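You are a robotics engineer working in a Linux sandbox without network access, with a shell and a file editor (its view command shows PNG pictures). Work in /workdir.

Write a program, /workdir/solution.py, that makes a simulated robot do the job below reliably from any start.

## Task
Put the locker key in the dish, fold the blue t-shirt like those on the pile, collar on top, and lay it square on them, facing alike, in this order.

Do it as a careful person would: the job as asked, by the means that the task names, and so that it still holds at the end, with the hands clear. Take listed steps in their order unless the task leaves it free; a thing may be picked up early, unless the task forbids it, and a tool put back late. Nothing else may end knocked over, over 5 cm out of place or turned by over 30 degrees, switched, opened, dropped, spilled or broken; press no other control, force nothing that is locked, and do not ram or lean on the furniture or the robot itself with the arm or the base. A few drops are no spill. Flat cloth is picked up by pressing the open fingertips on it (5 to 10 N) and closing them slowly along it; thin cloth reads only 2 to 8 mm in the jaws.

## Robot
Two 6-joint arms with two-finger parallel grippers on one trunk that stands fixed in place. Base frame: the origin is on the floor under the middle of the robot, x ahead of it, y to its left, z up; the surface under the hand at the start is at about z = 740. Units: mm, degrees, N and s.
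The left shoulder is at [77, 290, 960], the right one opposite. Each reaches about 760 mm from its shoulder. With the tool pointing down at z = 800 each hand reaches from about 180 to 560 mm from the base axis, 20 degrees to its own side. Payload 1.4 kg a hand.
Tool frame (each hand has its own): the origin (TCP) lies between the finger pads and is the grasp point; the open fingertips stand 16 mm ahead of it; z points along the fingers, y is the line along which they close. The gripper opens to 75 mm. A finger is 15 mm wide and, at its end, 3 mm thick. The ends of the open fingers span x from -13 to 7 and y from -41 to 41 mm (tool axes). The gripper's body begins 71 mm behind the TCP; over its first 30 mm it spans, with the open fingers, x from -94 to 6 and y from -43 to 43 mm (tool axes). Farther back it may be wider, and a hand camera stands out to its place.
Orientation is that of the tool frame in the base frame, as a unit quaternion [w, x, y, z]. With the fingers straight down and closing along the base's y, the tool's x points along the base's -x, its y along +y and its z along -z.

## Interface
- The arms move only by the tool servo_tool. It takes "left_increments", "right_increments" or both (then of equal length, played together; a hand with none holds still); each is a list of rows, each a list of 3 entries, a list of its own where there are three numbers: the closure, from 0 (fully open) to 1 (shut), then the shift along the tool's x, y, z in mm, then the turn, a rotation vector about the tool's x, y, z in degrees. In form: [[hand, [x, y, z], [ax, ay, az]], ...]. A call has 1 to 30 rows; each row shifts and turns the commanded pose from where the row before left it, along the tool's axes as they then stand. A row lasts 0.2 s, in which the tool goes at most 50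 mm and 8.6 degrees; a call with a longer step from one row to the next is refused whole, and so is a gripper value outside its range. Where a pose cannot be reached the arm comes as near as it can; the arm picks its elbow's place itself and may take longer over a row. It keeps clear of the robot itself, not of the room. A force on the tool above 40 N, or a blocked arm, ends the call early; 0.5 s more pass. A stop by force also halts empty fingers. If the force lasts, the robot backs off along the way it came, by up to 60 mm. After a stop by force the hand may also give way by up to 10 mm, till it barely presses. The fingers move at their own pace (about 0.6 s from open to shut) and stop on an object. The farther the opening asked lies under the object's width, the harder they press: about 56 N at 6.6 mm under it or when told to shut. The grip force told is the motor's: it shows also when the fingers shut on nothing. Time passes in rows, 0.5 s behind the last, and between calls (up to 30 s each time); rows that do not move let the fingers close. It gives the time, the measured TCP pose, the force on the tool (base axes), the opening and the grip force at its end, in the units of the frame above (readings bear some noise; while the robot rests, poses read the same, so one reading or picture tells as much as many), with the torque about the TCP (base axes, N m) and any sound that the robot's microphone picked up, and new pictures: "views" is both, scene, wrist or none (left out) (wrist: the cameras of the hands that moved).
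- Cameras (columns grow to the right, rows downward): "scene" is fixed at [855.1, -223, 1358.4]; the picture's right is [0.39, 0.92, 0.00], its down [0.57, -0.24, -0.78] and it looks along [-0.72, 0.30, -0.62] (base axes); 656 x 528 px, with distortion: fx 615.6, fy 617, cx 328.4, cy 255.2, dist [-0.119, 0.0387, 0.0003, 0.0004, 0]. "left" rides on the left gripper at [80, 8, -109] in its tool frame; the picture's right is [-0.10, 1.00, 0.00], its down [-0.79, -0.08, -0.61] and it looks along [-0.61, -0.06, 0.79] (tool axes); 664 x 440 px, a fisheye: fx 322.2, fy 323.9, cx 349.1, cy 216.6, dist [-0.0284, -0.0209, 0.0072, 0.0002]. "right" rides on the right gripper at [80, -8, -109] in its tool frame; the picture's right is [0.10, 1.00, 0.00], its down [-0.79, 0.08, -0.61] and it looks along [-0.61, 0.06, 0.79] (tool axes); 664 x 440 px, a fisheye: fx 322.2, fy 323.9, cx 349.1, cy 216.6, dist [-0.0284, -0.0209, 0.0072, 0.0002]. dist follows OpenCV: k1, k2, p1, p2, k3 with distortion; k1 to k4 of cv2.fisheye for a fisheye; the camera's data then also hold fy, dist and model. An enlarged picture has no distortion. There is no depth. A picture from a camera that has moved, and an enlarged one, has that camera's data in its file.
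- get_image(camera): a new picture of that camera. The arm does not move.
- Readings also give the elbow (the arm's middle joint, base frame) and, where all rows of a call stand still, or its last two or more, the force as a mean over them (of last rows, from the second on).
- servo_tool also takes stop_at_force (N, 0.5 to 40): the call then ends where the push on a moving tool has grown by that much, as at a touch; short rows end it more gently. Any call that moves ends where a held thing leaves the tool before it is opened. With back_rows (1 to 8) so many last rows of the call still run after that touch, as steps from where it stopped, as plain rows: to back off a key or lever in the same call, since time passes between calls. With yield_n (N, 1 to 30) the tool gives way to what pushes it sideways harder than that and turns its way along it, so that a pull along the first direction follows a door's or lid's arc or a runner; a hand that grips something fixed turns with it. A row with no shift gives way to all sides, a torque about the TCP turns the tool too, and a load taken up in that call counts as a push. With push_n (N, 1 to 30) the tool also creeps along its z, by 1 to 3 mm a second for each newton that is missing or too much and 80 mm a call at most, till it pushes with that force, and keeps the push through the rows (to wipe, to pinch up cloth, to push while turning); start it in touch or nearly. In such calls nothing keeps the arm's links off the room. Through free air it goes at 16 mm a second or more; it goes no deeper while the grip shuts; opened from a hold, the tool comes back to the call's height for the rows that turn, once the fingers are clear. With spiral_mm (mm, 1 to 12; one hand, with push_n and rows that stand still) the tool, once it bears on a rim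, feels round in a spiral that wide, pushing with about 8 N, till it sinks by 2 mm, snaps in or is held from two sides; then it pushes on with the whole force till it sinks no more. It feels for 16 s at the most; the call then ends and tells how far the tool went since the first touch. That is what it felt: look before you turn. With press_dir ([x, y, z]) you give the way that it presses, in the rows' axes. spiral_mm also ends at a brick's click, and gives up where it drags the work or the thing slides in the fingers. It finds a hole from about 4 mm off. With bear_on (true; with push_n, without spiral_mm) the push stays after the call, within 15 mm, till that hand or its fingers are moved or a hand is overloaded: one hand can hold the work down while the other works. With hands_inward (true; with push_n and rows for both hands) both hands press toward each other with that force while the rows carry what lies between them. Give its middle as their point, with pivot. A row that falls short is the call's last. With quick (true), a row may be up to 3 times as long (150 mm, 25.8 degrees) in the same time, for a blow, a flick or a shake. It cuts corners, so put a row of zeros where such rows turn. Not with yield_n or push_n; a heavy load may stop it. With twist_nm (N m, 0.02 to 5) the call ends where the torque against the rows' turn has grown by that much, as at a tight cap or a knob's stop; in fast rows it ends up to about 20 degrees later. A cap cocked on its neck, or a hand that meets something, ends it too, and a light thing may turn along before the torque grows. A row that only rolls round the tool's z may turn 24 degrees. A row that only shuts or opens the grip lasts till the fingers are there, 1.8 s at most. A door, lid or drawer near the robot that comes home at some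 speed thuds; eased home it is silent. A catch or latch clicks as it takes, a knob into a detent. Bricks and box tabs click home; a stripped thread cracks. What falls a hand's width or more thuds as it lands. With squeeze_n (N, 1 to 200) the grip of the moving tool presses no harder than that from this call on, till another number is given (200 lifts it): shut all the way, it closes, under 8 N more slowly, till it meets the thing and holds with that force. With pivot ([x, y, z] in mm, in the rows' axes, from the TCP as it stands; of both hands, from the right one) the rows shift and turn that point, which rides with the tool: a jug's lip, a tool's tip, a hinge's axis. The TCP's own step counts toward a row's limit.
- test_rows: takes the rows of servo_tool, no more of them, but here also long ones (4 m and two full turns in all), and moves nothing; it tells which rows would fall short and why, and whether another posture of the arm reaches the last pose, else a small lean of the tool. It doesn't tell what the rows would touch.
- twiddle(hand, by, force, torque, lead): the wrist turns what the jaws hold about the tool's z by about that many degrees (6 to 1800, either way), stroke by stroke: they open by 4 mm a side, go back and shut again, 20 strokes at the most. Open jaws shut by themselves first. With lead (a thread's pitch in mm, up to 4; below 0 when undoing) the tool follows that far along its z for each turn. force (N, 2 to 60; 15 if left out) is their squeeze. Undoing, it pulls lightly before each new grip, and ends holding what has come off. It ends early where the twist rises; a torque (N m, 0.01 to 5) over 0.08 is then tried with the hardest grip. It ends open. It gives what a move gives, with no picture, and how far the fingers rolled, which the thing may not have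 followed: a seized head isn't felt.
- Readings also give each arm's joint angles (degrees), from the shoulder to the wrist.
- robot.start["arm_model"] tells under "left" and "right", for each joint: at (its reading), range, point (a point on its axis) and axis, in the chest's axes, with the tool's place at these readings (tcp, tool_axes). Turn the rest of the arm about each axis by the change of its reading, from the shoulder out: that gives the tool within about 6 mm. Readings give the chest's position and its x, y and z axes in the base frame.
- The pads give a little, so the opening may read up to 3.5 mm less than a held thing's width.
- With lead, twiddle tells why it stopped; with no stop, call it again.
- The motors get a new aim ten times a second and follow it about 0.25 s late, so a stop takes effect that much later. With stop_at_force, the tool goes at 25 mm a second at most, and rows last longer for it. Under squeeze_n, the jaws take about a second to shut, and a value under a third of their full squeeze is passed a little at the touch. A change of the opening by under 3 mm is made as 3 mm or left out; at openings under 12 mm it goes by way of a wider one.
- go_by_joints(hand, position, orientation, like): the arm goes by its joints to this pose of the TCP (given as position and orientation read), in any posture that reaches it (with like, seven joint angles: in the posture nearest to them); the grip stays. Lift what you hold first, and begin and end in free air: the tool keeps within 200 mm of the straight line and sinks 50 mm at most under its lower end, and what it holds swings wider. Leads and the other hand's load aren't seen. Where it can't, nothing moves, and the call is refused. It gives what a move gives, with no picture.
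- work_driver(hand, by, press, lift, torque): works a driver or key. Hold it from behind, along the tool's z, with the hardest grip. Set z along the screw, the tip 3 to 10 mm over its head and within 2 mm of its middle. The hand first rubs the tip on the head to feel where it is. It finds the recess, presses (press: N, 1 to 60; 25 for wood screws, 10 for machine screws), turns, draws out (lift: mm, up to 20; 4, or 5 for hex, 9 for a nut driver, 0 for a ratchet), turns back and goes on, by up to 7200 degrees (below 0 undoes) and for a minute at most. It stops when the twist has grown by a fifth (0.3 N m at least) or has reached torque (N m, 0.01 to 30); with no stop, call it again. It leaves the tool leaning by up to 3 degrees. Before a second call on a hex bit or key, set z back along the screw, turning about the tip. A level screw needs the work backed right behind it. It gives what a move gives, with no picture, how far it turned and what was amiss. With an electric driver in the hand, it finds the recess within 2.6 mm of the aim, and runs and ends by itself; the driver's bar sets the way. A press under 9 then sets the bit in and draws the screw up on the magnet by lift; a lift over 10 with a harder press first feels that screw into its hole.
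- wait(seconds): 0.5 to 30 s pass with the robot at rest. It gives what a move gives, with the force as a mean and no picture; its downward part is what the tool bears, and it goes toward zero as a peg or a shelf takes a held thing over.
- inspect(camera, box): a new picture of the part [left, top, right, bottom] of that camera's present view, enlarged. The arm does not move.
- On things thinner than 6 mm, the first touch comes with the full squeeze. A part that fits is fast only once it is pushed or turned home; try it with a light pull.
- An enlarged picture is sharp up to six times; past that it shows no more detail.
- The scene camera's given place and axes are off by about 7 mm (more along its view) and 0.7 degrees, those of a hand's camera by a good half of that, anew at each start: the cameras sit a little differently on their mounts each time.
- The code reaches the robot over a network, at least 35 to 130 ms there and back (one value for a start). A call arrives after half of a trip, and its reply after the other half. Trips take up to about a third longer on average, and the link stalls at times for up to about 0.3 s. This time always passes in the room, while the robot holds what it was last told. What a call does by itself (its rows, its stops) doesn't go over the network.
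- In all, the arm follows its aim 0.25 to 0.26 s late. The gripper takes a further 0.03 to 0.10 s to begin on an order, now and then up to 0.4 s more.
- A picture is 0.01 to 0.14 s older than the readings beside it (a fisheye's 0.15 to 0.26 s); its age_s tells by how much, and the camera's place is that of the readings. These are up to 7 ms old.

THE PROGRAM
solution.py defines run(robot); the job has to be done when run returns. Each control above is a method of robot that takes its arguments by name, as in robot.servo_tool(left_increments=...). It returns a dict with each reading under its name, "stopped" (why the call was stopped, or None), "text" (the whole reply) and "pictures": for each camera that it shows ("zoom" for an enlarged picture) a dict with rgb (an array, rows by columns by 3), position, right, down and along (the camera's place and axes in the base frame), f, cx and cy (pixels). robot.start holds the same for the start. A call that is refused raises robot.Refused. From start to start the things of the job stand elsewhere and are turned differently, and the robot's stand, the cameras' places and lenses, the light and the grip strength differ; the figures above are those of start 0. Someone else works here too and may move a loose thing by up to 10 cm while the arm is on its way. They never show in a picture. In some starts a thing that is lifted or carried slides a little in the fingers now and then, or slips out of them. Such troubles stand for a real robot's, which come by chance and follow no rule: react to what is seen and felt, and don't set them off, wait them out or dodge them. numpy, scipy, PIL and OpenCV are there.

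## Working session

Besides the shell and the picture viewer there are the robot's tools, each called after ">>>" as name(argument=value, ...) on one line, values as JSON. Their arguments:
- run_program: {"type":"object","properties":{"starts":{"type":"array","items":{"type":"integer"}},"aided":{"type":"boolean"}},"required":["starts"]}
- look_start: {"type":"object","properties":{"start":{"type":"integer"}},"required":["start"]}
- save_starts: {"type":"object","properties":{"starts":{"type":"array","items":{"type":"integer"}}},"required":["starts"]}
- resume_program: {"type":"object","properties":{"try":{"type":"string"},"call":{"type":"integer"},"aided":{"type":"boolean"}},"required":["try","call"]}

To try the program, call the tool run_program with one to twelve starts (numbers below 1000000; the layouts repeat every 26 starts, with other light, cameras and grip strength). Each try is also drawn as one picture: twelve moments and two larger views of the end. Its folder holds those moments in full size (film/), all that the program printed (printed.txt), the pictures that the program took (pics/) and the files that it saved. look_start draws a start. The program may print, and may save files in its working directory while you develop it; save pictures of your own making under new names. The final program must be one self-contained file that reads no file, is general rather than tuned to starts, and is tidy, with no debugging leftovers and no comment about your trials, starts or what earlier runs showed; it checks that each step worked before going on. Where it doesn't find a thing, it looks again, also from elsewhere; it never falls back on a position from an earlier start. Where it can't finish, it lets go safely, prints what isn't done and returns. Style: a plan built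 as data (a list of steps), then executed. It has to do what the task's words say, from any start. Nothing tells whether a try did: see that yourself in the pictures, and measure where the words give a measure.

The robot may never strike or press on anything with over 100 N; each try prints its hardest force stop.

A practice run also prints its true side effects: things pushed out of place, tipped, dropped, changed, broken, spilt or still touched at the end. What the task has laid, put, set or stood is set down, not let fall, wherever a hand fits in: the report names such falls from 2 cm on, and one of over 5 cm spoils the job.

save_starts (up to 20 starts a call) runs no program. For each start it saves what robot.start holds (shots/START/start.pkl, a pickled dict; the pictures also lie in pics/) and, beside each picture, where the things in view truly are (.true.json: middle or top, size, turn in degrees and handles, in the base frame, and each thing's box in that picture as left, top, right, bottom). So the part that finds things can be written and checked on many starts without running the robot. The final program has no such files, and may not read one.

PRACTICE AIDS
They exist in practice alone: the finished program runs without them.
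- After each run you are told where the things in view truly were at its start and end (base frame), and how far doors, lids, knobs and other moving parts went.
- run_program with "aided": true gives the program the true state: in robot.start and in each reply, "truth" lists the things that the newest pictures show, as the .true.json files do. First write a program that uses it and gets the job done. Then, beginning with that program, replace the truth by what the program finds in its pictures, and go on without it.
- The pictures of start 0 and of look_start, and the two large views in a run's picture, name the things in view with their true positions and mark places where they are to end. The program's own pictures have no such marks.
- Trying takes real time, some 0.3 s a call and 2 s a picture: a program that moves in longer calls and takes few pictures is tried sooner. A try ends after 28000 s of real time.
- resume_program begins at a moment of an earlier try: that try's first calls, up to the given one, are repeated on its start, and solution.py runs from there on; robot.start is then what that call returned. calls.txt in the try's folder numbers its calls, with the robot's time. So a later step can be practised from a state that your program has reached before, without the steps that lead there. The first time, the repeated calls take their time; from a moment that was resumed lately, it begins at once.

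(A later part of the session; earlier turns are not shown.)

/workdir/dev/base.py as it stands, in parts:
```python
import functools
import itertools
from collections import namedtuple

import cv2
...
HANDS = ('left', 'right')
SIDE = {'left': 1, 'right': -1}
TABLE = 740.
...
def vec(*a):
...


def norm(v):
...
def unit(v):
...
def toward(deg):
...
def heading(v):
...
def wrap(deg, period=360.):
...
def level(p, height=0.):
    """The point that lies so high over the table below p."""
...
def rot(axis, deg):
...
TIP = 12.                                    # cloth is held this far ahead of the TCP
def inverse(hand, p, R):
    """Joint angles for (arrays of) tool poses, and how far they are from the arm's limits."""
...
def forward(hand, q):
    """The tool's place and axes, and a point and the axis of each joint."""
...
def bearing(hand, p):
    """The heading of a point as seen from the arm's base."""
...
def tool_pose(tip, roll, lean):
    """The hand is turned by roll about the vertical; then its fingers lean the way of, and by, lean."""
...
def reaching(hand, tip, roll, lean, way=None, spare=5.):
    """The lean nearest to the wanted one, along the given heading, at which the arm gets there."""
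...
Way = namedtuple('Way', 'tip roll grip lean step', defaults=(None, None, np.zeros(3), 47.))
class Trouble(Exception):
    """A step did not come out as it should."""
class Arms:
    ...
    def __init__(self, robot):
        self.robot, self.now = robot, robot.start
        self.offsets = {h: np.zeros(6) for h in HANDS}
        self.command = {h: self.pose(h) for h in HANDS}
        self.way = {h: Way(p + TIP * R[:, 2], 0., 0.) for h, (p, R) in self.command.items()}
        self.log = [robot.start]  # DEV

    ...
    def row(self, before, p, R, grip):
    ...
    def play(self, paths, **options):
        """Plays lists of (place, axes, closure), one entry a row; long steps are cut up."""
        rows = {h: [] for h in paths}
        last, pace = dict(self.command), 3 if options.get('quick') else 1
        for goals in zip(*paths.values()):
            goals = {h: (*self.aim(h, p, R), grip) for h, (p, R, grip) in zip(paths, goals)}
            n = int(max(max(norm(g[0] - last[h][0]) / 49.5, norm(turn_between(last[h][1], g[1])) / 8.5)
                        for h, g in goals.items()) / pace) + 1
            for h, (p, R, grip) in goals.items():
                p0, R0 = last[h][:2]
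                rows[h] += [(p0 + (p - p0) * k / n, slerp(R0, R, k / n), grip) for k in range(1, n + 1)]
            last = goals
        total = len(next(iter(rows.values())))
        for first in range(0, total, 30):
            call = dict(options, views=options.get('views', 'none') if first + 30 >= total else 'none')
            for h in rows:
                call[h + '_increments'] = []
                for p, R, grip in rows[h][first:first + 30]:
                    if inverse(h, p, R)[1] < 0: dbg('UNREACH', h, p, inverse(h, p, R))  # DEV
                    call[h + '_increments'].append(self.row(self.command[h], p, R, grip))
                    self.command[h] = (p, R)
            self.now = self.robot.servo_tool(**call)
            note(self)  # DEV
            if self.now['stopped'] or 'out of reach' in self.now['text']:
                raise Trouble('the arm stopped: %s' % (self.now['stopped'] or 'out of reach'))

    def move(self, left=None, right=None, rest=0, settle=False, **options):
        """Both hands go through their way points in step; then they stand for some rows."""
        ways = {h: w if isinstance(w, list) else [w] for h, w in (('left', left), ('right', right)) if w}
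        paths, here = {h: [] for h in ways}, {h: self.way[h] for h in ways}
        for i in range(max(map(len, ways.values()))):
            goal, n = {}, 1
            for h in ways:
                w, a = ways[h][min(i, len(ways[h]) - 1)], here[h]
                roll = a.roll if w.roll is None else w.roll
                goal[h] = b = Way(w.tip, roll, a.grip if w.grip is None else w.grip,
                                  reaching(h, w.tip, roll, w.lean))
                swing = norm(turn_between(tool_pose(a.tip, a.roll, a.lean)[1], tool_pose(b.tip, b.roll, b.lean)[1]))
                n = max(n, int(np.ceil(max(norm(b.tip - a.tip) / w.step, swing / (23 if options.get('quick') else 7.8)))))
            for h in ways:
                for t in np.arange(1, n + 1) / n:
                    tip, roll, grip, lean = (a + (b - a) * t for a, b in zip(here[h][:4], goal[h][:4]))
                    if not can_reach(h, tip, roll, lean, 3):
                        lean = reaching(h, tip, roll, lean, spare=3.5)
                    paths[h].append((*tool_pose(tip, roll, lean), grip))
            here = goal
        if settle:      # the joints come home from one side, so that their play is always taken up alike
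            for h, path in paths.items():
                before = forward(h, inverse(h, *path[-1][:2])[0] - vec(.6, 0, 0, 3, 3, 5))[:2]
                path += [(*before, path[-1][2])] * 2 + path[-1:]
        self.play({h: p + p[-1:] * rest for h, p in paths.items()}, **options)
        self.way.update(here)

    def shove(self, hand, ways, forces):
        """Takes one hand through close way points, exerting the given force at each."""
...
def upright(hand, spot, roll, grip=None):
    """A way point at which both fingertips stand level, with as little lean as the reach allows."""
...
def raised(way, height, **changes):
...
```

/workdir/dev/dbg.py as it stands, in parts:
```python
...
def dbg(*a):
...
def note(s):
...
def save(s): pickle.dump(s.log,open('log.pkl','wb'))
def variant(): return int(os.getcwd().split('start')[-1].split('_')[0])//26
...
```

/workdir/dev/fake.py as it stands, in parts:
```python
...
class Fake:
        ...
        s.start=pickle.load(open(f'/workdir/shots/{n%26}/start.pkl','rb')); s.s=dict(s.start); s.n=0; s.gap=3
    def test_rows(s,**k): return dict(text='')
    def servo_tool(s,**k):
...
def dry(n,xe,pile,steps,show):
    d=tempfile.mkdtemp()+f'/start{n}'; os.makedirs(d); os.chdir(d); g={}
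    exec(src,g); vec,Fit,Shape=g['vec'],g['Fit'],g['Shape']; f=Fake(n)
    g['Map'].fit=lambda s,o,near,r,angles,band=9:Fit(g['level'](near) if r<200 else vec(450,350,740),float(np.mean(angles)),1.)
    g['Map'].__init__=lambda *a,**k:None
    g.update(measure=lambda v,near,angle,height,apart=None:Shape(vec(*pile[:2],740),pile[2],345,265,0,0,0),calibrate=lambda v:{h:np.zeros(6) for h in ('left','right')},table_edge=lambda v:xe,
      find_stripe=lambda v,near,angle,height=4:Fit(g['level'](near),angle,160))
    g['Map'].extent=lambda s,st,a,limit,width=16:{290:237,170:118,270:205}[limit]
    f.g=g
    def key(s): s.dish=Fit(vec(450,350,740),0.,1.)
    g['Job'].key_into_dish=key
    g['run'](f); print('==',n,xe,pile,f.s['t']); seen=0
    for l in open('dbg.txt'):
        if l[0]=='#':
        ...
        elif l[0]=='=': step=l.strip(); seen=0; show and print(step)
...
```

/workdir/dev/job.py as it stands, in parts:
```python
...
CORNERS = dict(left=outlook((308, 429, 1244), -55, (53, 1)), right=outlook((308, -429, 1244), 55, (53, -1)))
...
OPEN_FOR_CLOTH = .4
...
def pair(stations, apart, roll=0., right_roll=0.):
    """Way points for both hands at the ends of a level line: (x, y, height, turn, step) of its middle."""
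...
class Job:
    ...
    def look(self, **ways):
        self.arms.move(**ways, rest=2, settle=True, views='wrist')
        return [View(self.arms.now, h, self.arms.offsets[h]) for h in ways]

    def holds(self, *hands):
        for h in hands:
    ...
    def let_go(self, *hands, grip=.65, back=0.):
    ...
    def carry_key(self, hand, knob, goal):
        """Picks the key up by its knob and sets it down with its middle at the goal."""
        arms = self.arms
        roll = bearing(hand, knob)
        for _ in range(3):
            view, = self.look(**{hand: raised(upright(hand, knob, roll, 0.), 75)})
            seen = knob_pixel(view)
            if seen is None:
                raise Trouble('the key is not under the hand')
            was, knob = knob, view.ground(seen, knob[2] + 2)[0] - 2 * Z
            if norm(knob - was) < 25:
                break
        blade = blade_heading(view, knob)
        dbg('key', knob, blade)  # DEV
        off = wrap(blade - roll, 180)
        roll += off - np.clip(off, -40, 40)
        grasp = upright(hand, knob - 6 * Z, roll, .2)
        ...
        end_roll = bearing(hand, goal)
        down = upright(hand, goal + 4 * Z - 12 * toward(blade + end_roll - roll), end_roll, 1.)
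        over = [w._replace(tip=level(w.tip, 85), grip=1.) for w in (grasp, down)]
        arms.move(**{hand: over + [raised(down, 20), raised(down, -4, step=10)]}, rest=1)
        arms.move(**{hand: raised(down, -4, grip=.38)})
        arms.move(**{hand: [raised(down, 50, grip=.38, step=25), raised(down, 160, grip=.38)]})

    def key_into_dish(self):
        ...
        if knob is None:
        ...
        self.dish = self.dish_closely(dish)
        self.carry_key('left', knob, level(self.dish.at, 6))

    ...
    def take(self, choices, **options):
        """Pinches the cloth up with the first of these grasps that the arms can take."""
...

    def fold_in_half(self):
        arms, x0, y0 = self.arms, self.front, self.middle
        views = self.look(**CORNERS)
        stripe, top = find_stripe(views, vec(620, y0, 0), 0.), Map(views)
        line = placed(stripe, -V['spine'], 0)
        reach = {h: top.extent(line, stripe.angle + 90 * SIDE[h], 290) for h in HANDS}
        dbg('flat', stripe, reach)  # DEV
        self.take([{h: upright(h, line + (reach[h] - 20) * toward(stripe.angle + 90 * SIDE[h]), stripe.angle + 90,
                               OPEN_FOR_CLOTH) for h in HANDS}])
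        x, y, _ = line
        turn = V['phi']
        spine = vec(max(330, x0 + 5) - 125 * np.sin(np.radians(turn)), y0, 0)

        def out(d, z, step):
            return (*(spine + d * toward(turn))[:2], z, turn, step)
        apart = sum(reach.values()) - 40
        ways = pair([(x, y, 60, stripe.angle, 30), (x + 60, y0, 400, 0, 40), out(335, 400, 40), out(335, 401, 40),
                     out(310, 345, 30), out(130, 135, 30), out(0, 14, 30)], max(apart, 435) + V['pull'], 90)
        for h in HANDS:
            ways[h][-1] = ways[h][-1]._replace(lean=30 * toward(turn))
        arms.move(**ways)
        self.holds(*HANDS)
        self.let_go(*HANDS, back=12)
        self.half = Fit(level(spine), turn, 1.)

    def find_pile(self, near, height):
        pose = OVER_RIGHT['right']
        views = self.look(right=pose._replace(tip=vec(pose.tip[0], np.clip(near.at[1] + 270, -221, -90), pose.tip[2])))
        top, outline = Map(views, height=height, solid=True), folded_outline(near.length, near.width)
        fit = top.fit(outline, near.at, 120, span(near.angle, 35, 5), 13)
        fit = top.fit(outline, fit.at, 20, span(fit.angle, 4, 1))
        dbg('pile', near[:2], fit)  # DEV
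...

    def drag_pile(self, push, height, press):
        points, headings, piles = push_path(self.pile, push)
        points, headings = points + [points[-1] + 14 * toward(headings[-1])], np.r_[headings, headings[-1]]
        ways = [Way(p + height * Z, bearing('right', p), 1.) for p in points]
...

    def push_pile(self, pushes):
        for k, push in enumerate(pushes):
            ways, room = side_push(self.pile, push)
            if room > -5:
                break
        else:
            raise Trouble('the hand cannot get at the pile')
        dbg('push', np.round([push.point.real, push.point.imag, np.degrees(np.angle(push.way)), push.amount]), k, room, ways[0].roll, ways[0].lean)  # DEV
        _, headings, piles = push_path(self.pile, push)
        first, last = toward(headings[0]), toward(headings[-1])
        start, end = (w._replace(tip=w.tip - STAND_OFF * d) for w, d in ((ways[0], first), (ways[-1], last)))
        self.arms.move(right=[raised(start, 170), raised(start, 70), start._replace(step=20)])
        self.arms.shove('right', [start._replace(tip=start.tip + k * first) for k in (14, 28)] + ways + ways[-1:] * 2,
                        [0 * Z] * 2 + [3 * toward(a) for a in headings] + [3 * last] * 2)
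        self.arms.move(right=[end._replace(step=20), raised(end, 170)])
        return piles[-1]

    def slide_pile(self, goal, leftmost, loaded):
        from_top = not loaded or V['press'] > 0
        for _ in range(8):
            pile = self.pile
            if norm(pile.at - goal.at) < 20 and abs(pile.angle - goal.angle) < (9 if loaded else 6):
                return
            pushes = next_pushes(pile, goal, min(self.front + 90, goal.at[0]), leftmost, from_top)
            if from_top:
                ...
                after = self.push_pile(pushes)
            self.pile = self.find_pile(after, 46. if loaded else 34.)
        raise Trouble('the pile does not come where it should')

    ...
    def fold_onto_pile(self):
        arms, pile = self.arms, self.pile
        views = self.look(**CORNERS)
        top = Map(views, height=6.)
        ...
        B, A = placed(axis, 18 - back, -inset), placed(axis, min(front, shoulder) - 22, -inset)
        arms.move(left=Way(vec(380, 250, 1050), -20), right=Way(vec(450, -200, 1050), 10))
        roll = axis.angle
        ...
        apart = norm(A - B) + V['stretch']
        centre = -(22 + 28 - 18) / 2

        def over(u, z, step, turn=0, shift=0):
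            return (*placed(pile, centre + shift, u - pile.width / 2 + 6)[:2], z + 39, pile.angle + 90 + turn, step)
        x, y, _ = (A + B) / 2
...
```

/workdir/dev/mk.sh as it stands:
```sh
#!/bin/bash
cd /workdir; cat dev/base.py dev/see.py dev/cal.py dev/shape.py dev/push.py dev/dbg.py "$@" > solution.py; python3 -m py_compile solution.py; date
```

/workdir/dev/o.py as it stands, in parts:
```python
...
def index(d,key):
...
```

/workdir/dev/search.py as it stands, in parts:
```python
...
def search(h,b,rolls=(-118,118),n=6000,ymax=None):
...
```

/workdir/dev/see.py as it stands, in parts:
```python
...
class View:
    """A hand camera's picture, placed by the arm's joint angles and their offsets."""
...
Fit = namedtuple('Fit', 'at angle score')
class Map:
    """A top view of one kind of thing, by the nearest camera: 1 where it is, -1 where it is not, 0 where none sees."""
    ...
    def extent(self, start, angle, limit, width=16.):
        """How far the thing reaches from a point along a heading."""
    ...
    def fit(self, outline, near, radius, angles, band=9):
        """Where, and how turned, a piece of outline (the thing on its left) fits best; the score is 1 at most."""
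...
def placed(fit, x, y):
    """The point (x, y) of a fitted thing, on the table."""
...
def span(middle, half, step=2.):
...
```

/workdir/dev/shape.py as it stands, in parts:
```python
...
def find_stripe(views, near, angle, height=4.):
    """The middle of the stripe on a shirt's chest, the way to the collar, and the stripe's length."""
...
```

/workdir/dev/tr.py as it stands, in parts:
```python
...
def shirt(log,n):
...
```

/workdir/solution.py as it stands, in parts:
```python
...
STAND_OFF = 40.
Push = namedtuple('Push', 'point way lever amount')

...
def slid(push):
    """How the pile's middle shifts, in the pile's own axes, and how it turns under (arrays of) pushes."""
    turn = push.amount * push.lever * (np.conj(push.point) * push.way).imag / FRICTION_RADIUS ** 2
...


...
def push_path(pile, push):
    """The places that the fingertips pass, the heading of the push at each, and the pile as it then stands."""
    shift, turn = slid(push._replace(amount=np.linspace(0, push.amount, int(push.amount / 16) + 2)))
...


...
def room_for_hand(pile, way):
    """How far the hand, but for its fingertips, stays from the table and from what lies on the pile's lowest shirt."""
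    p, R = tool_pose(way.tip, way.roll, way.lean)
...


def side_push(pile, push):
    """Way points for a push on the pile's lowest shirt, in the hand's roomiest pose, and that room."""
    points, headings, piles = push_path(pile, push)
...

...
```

View /workdir/runs/020_start59/film.png

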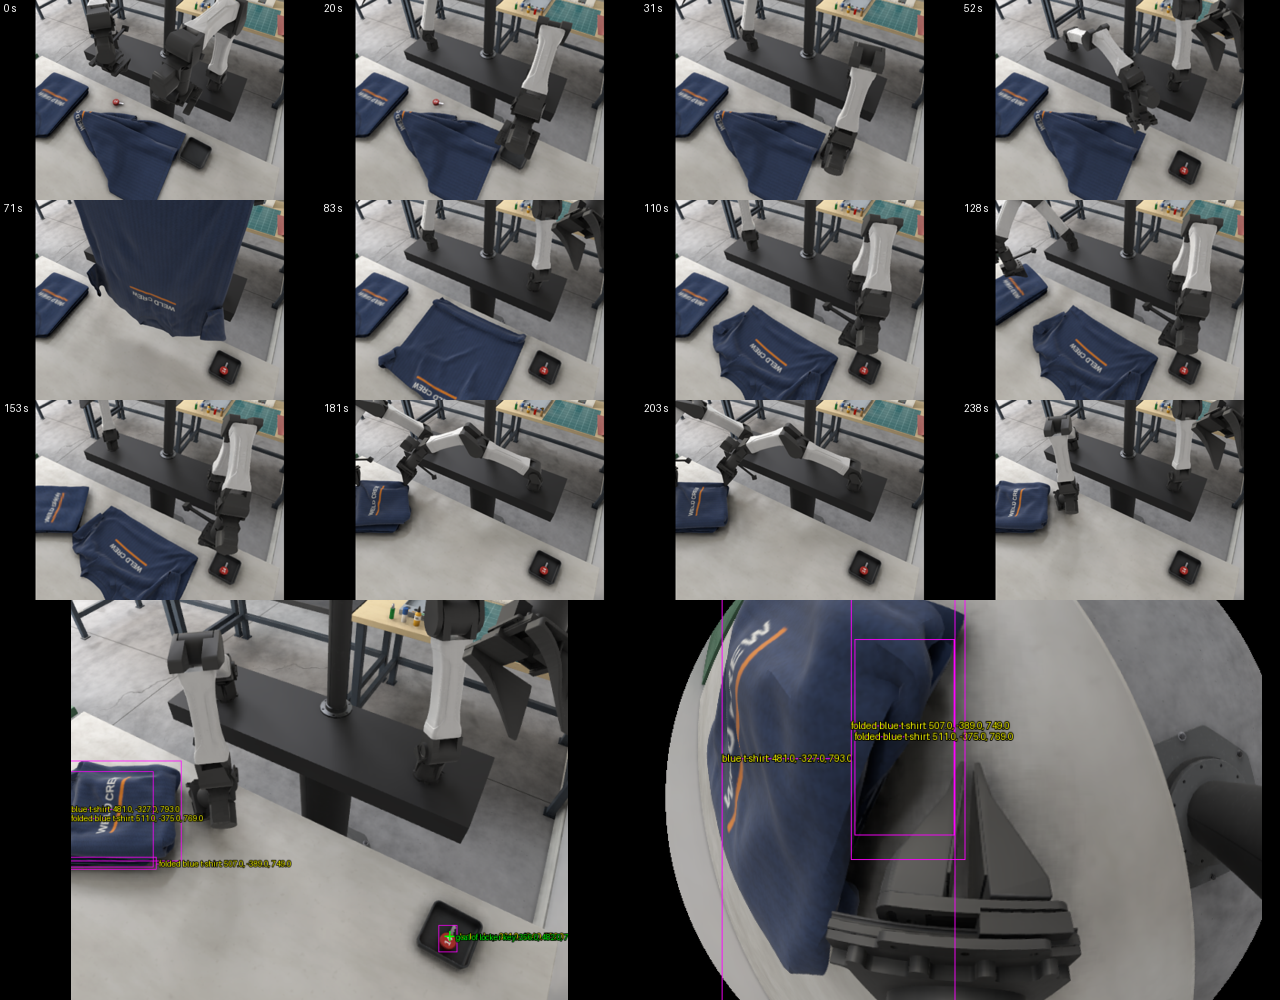

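```bash
cd /workdir; cat > dev/push.py <<'E'


# ---------------------------------------------------------------- sliding the pile (points of the table as complex numbers)
FRICTION_RADIUS = 120.
TOP_LEVER = .5              # pressing on top draws the middle of the friction toward the fingers
STAND_OFF = 40.
HAND_HULL = np.array([(x, y * (3 + 22 * t), 16 - 87 * t) for t in (.25, .5, .75, 1) for x in (7, -13 - 65 * t) for y in (-1, 1)]
                     + [(x, y * 50, -71) for x in (-94, 6) for y in (-1, 1)]
                     + [(x, y * 28, z) for x, z in ((58, -90), (102, -90), (102, -130)) for y in (-1, 1)])
Push = namedtuple('Push', 'point way lever amount')


def flat(p):
    return p[0] + 1j * p[1]


def slid(push):
    """How the pile's middle shifts, in the pile's own axes, and how it turns under (arrays of) pushes."""
    turn = push.amount * push.lever * (np.conj(push.point) * push.way).imag / FRICTION_RADIUS ** 2
    return (1 - push.lever) * push.point * (1 - np.exp(1j * turn)) \
        + push.way * push.amount * np.exp(.5j * turn) * np.sinc(turn / 2 / np.pi), turn


def next_pushes(pile, goal, nearest, leftmost, from_top):
    """Pushes by the right hand, ranked by how well they and up to two more bring the pile to the goal."""
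    a, b = pile.length / 2, pile.width / 2
    spots = [(side * (depth + 1j * along), -side * np.exp(1j * slant), 1.)
             for side, depth, half in ((-1, a, b - 35), (1j, b, a - 45), (-1j, b, a - 45))
             for along in np.linspace(-half, half, 5) for slant in (-.35, 0, .35)]
    if from_top:
        spots = [(x, np.exp(1j * np.radians(k)), TOP_LEVER) for x in (50 - a, 0, a - 65) for k in range(0, 360, 15)]
    amounts = np.geomspace(12, 230 if from_top else 130, 10)
    pushes = Push(*(np.array(c) for c in zip(*[(*s, d) for s in spots for d in amounts])))
    shift, turn = slid(pushes)
    base, corners = flat((60, -300)), [x * a + 1j * y * b for x in (-1, 1) for y in (-1, 1)]

    def outcome(at, angle, effort):
        at, angle, effort = at[:, None], angle[:, None], effort[:, None]
        axis, end, end_axis = np.exp(1j * angle), at + np.exp(1j * angle) * shift, np.exp(1j * (angle + turn))
        bad = (end.real < nearest) | (np.max([(end + end_axis * c).imag for c in corners], 0) > leftmost) | (abs(turn) > .9)
        for middle, ax, back in ((at, axis, STAND_OFF * (not from_top)), (end, end_axis, 0)):
            arm = middle + ax * (pushes.point - back * pushes.way) - base
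            inward = -(ax * pushes.way * np.conj(arm)).real / abs(arm)
            bad = bad | (abs(arm) > 660) | (arm.real < 200) | (not from_top) & (abs(arm) + back * -inward > 585 - 75 * inward)
        miss = np.hypot(abs(end - flat(goal.at)), 130 * (angle + turn - np.radians(goal.angle)))
        return end, angle + turn, effort + 5 + .04 * pushes.amount + .1 * miss + 1e3 * bad, miss

    states, first = (vec(1) * flat(pile.at), np.radians([pile.angle]), vec(0)), None
    best = np.full(len(shift), np.inf)
    for _ in range(3):
        *states, miss = outcome(*states)
        cost = states[2] + miss
        first = np.broadcast_to(np.arange(len(shift)) if first is None else first[:, None], cost.shape)
        np.minimum.at(best, first, cost)
        keep = np.argsort(cost, None)[:900]
        states, first = [s.ravel()[keep] for s in states], first.ravel()[keep]
    return [Push(*(c[k] for c in pushes)) for k in np.argsort(best)[:30] if best[k] < 1e3]


def push_path(pile, push, pitch):
    """The places that the fingertips pass, the heading of the push at each, and the pile as it then stands."""
    axis = np.exp(1j * np.radians(pile.angle))
    shift, turn = slid(push)
    rows = int(max(push.amount, abs(shift + (np.exp(1j * turn) - 1) * push.point)) / pitch) + 2
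    shift, turn = slid(push._replace(amount=np.linspace(0, push.amount, rows)))
    points = flat(pile.at) + axis * (shift + np.exp(1j * turn) * push.point)
    piles = [pile._replace(at=level(pile.at + vec(s.real, s.imag, 0)), angle=pile.angle + np.degrees(t))
             for s, t in zip(axis * shift, turn)]
    return [vec(p.real, p.imag, TABLE) for p in points], pile.angle + np.degrees(np.angle(push.way) + turn), piles


def room_for_hand(pile, way):
    """How far the hand, but for its fingertips, stays from the table and from what lies on the pile's lowest shirt."""
    p, R = tool_pose(way.tip, way.roll, way.lean)
    u, v, h = ((p + HAND_HULL @ R.T - pile.at) @ rot(Z, pile.angle)).T
    aside = np.maximum(abs(u) - pile.length / 2, abs(v) - pile.width / 2)
    return min((np.maximum(aside, h - 85) * 40 / h.clip(20, 60)).min(), 3 * (h.min() - 12), 9 * inverse('right', p, R)[1] - 18)


def side_push(pile, push):
    """Way points for a push on the pile's lowest shirt, in the hand's roomiest pose, and that room."""
    points, headings, piles = push_path(pile, push, 10)

    def way(k, roll, lean):
        tip, roll = points[k] + 6 * Z, roll + headings[k] - headings.mean()
        return Way(tip, roll, 1., reaching('right', tip, roll, lean * toward(headings[k])))

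    def room(pose):
        return min(room_for_hand(piles[k], way(k, *pose)) for k in (0, -1))
    pose = max(itertools.product(span(bearing('right', points[len(points) // 2]), 100, 10), (10, 20, 30)),
               key=lambda pose: min(room(pose), 6) - .05 * pose[1])
    return [way(k, *pose) for k in range(len(points))], room(pose)
E
python3 - <<'E'
def sub(f,a,b,n=1):
    s=open(f).read(); assert s.count(a)>=1,(f,a); open(f,'w').write(s.replace(a,b) if n==0 else s.replace(a,b,n))
def between(f,a,b,new):
    s=open(f).read(); i=s.index(a); k=s.index(b,i); open(f,'w').write(s[:i]+new+s[k:])
B='dev/base.py'; J='dev/job.py'
between(B,"        total = len(next(iter(rows.values())))","    def move(",'''        first, total, shortfalls = 0, len(next(iter(rows.values()))), 0
        while first < total:
            call, count = dict(options), min(30, total - first)
            call['views'] = options.get('views', 'none') if first + count == total else 'none'
            for h in rows:
                poses = [self.command[h]] + [r[:2] for r in rows[h][first:first + count]]
                call[h + '_increments'] = [self.row(a, *r) for a, r in zip(poses, rows[h][first:first + count])]
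                if min(inverse(h, *p)[1] for p in poses) < 0: dbg('UNREACH', h, poses[-1][0])  # DEV
            self.now = self.robot.servo_tool(**call)
            short = re.search(r'out of reach.*?row (\\d+)', self.now['text'])
            first += int(short[1]) if short else count
            self.command.update({h: rows[h][first - 1][:2] for h in rows})
            note(self)  # DEV
            if short or self.now['stopped']:
                self.adrift.update(rows)
                shortfalls += 1
            if self.now['stopped'] or shortfalls > 3:
                for h in rows:
                    self.take_up(h)
                raise Trouble('the arm stopped: %s' % (self.now['stopped'] or 'out of reach'))

    def take_up(self, hand):
        """Goes on from where the hand is read to be."""
        self.command[hand] = self.pose(hand)
        p, R = forward(hand, inverse(hand, *self.command[hand])[0] + self.offsets[hand])[:2]
        lean = np.degrees(np.arccos(np.clip(-R[2, 2], -1, 1))) * unit(R[:, 2] * vec(1, 1, 0))
        ahead = bearing(hand, p)
        roll = ahead + wrap(heading((tool_pose(p, 0, lean)[1].T @ R)[:, 0] * vec(1, -1, 0)) - ahead)
        self.way[hand] = Way(p + TIP * R[:, 2], roll, 1. if self.gap(hand) < 9 else 1 - self.gap(hand) / 75, lean)

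    def resync(self):
        """After a stop the commanded pose is known only roughly; a move by the joints makes it exact again."""
        for h in sorted(self.adrift):
            p, R = self.command[h]
            dbg('resync', h, self.pose(h)[0] - p)  # DEV
            try:
                self.now = self.robot.go_by_joints(hand=h, position=p.tolist(), like=self.now[h + '_joint angles'],
                                                   orientation=np.roll(Rot.from_matrix(R).as_quat(), 1).tolist())
            except self.robot.Refused as e:
                dbg('refused', e)  # DEV
                continue
            note(self)  # DEV
            self.adrift.discard(h)

''')
sub(B,"import itertools\n","import itertools\nimport re\n")
sub(B,"        self.log = [robot.start]","        self.adrift = set()\n        self.log = [robot.start]")
sub(J,"""        self.arms.move(**ways, rest=2, settle=True, views='wrist')
        return [View(self.arms.now, h, self.arms.offsets[h]) for h in ways]""","""        self.arms.move(**ways, rest=2, settle=True, views='wrist')
        views = [View(self.arms.now, h, self.arms.offsets[h]) for h in ways]
        self.arms.resync()
        return views""")
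sub(J,"goal + 4 * Z - 12","goal + 5 * Z - 12")
sub(J,"raised(down, -4, step=10)","down._replace(step=8)")
sub(J,"raised(down, -4, grip=.38)","raised(down, 2, grip=.38)")
sub(J,"level(self.dish.at, 6))","level(self.dish.at, 4))")
between(J,"    def fold_in_half(","    def find_pile(",'''    def fold_in_half(self):
        arms, x0, y0 = self.arms, self.front, self.middle
        views = self.look(**CORNERS)
        stripe, top = find_stripe(views, vec(600, y0, 0), 0.), Map(views)
        stripe = stripe._replace(angle=stripe.angle / 2)
        line = placed(stripe, -V['spine'], 0)
        reach = {h: top.extent(line, stripe.angle + 90 * SIDE[h], 275) for h in HANDS}
        dbg('flat', stripe, reach)  # DEV
        self.take([{h: upright(h, line + (reach[h] - 20) * toward(stripe.angle + 90 * SIDE[h]), stripe.angle + 90,
                               OPEN_FOR_CLOTH) for h in HANDS}])
        x, y, _ = line
        turn = V['phi']
        spine = vec(max(320, x0 + 3) - 125 * np.sin(np.radians(turn)), y0, 0)

        def out(d, z, step):
            return (*(spine + min(d, 715 - spine[0]) * toward(turn))[:2], z, turn, step)
        apart = max(sum(reach.values()) - 40, 435) + V['pull']
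        arms.move(**pair([(x, y, 60, stripe.angle, 30), (x + 30, y0, 410, 0, 40)], apart, 90))
        for k, path in enumerate(V['halves']):
            if k:
                arms.move(**pair([out(40, 100, 40), (x + 30, y0, 410, 0, 45)], apart, 90))
            ways = pair([out(*p) for p in path], apart, 90)
            for h in HANDS:
                ways[h][-1] = ways[h][-1]._replace(lean=30 * toward(turn))
            arms.move(**ways, views='scene')
            dbg('hlay', k, spine[0], spine[1], turn)  # DEV
        self.holds(*HANDS)
        self.let_go(*HANDS, back=12)
        self.half = Fit(level(spine), turn, 1.)

''')
sub(J,"push_path(self.pile, push)\n        points, headings = points","push_path(self.pile, push, 20)\n        points, headings = points")
between(J,"    def push_pile(","    def slide_pile(",'''    def push_pile(self, pushes):
        for k, push in enumerate(pushes):
            ways, room = side_push(self.pile, push)
            if room > -9:
                break
        else:
            raise Trouble('the hand cannot get at the pile')
        dbg('push', np.round([push.point.real, push.point.imag, np.degrees(np.angle(push.way)), push.amount]), k, room, ways[0].roll, ways[0].lean)  # DEV
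        _, headings, piles = push_path(self.pile, push, 10)
        first, last = toward(headings[0]), toward(headings[-1])
        start, end = (w._replace(tip=w.tip - STAND_OFF * d) for w, d in ((ways[0], first), (ways[-1], last)))
        self.arms.move(right=[raised(start, 170), raised(start, 70), start._replace(step=20)])
        nearing = [start._replace(tip=start.tip + k * first) for k in (10, 18, 24, 28, 32, 35, 38)]
        try:
            self.arms.shove('right', nearing + ways + ways[-1:] * 2,
                            [f * first for f in (0, 0, 0, .5, 1, 1.5, 2.2)] + [3 * toward(a) for a in headings] + [3 * last] * 2)
        except Trouble as trouble:
            dbg('STOP', trouble)  # DEV
            end = self.arms.way['right']._replace(tip=self.arms.way['right'].tip - 25 * first)
        self.arms.move(right=[end._replace(step=20), raised(end, 170)])
        self.arms.adrift.add('right')  # DEV
        return piles[-1]

''')
between(J,"        from_top = not loaded","            self.pile = self.find_pile(after","""        for count in range(9):
            pile = self.pile
            if norm(pile.at - goal.at) < 18 + 2.5 * count * loaded and abs(pile.angle - goal.angle) < 6 + (3 + count) * loaded:
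                return
            pushes = next_pushes(pile, goal, min(self.front + 90, goal.at[0]), leftmost, not loaded)
            if not loaded:
                push = pushes[0]
                dbg('push', np.round([push.point.real, push.point.imag, np.degrees(np.angle(push.way)), push.amount]))  # DEV
                after = self.drag_pile(push, 41, 6)
            else:
                after = self.push_pile(pushes)
""")
between(J,"        arms, pile = self.arms, self.pile\n        views = self.look(**CORNERS)","        arms.move(left=Way(vec(380, 250","""        arms = self.arms
        pile = self.pile = self.find_pile(self.pile, 34.)
        views = self.look(**CORNERS)
        top = Map(views, height=6.)
        stripe = find_stripe(views, placed(self.half, 120, 0), self.half.angle, 8.)
        spine = top.fit([(0, 160), (0, -160)], placed(stripe, -120, 0), 40, span(self.half.angle, 12, 1))
        axis = Fit(stripe.at, (stripe.angle + spine.angle) / 2, 1.)
        inset = pile.width / 2 - V['inset']
        back = top.extent(placed(axis, 0, -inset), axis.angle + 180, 170)
        front = top.extent(placed(axis, 0, -inset), axis.angle, 230)
        dbg('half', stripe, spine.angle, spine.score, back, front)  # DEV
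        ahead = min(front - 22, V['hem'] - 2 * back - 20)
        B, A = placed(axis, 18 - back, -inset), placed(axis, ahead, -inset)
""")
sub(J,"centre = -(22 + 28 - 18) / 2","centre = (ahead + 18 - back) / 2 - (212 - back) / 2")
sub(J,"u - pile.width / 2 + 6)","u - pile.width / 2 + 2)")
E
cat > dev/e9.py <<'E'
V={}
def run(robot):
    v=variant()%12
    spread=[(560,690,47),(620,650,47),(665,595,45),(680,560,40),(270,200,35),(268,25,35)]
    H=[[(380,410,40),(380,411,40),(340,385,35),(130,165,35),(20,40,30),(0,14,20)],
       [(350,395,47),(130,160,40),(15,30,30),(0,14,20)],
       [(370,400,47),(150,200,47),(30,70,35),(0,14,20)],
       [(370,385,47),(100,100,47),(0,14,25)]]
    order=[(v+k)%4 for k in (2,1,0)]
    dbg('order',order)
    def hang(t=0,s=0): return [(20,520,45,t,s),(20,521,45,t,s),(20,522,45,t,s),(40,490,40,t,s)]
    lays=[hang(-6,20)+[(140,350,35,-12,20),(290,275,35,-12,20),(260,255,35,-10,15),(100,170,30,-4,5),(0,14,30)],
          hang(-6,20)+[(150,360,35,-10,20),(295,265,35,-10,20),(295,240,35,-10,20),(220,190,35,-7,14),(90,110,30,-2,5),(0,14,30)]]
    V.update(rho=20,roll=120,apart=460,spread=spread,quick=False,spine=[122,130][v//4%2],halves=[H[k] for k in order],hem=395,phi=-5,pull=10,
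             work=[(490,-370,-62),(470,-370,-72)][v//2%2],inset=8,open=.4,stretch=6,lays=lays[v%2:][:1])
    j=Job(robot)
    try:
        for step in (j.survey,j.key_into_dish,j.make_room,j.spread,j.fetch_pile,j.fold_in_half,j.fold_onto_pile,j.check,j.pile_back,j.dish_back,j.check):
            dbg('==',step.__name__); step()
    except Trouble as e: dbg('TROUBLE',e); print(e)
    finally: save(j.arms)
E
python3 - <<'E'
s=open('/workdir/dev/fake.py').read()
s=s.replace("    def test_rows(","    def go_by_joints(s,**k): return dict(s.s)\n    def test_rows(").replace("{290:237,170:118,270:205}","{275:237,170:118,230:190}")
open('/workdir/dev/fake.py','w').write(s)
E
dev/mk.sh dev/job.py dev/e9.py; python3 - <<'E'
exec(open('/workdir/dev/base.py').read())
class A(Arms):
    def __init__(s): s.offsets={h:np.zeros(6) for h in HANDS}; s.command={}; s.way={}
    def pose(s,h): return s.P
    def gap(s,h): return 3
a=A(); a.P=tool_pose(vec(400,-200,800),70,vec(20,-25,0)); a.take_up('right'); print(a.way)
E
time python3 dev/fake.py 0 "0,240,(560,-480,0)" "52,340,(620,-580,-10)" "104,190,(455,-580,5)" "156,190,(620,-380,5)" "208,190,(455,-380,15)" "78,190,(455,-380,15)" | cut -c1-110
```

```text
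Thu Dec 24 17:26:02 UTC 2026
{'right': Way(tip=array([ 400.00180106, -199.99871679,  800.00265649]), roll=np.float64(69.99999999986055), grip=1.0, lean=array([ 20., -25.,  -0.]), step=47.0)}
== 0 240 (560, -480, 0) 247.0
== fetch_pile push [-122.    0.   90.  166.]
== fetch_pile push [ 108.    0. -120.  119.]
== pile_back push [-172.  -98.    0.  100.] 0 2.3237167080332575 27.472038439316883 [ 13.9 -26.6   0. ]
== pile_back push [-128.  132.  -90.   45.] 0 -0.197414236681164 -22.514675322211616 [ -4.1 -26.9   0. ]
== 52 340 (620, -580, -10) 264.4
== fetch_pile push [-122.    0.  135.  230.]
== fetch_pile push [ 108.    0. -120.  119.]
== fetch_pile push [  0.   0. 105.  32.]
== pile_back push [-172.  -49.    0.  130.] 0 1.2492464366849088 25.456205303596875 [  9.4 -28.5   0. ]
== pile_back push [-172.    0.  -20.  130.] 0 -2.1192665743183206 41.94320712937477 [ 11.9 -27.5   0. ]
== 104 190 (455, -580, 5) 263.4
== fetch_pile push [-122.    0.  105.  166.]
== fetch_pile push [-122.    0.  105.  119.]
== pile_back push [-172.   49.  -20.  100.] 2 -2.3343821333807053 33.4510018767956 [  4.1 -29.7   0. ]
== pile_back push [-128.  132.  -90.  100.] 0 -7.869728697846521 -60.2421031012792 [ -3.1 -16.3   0. ]
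== pile_back push [-128.  132.  -90.   20.] 0 1.7934896183428297 -2.679884947225659 [ -3.2 -29.8   0. ]
== 156 190 (620, -380, 5) 258.6
== fetch_pile push [-122.    0.  105.   86.]
== fetch_pile push [ 108.    0. -120.  230.]
== fetch_pile push [-122.    0.   75.   62.]
== pile_back push [ 128. -132.   70.   59.] 0 1.1755407923640928 -70.78947181333335 [30.  -1.3  0. ]
== pile_back push [-172.  -98.    0.  100.] 0 0.5173010071957784 -121.10896975339034 [ 24.9 -16.7   0. ]
== 208 190 (455, -380, 15) 298.2
== fetch_pile push [108.   0. -90. 166.]
== fetch_pile push [-122.    0.  105.  166.]
== fetch_pile push [-122.    0.  150.   23.]
== pile_back push [ 128. -132.   90.   45.] 7 1.3236206038829352 -60.76111262183346 [26.5 14.   0. ]
== pile_back push [-128.  132. -110.   77.] 2 -8.93877648931916 49.064161362998604 [-1.9 -5.4  0. ]
== pile_back push [   0. -132.  110.   45.] 0 -7.925321305693068 -72.91388449547782 [12.9 10.8  0. ]
== pile_back push [-128.  132. -110.   16.] 0 -0.5621965420358781 3.1067483090059653 [ -8.9 -28.7   0. ]
== 78 190 (455, -380, 15) 297.2
== fetch_pile push [108.   0. -75. 230.]
== fetch_pile push [-122.    0.  135.  230.]
== pile_back push [-172.  -98.    0.   35.] 0 1.7536175654928425 21.603684123527927 [  9.2 -28.6   0. ]
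== pile_back push [  64. -132.   70.   20.] 7 0.2718825225938124 -54.541638421333296 [29.4  5.8  0. ]
== pile_back push [-128.  132.  -70.   27.] 5 -7.001785606559713 -53.59664711964416 [  0.6 -22.8   0. ]
== pile_back push [-128.  132. -110.   59.] 0 -5.713423165007152 47.627460744942425 [-7.9 -7.6  0. ]
== pile_back push [  64. -132.   90.   77.] 0 -6.0152841801775825 -85.69062721921915 [27.3 14.   0. ]
real	0m11.583s
user	0m11.365s
sys	0m0.421s
```

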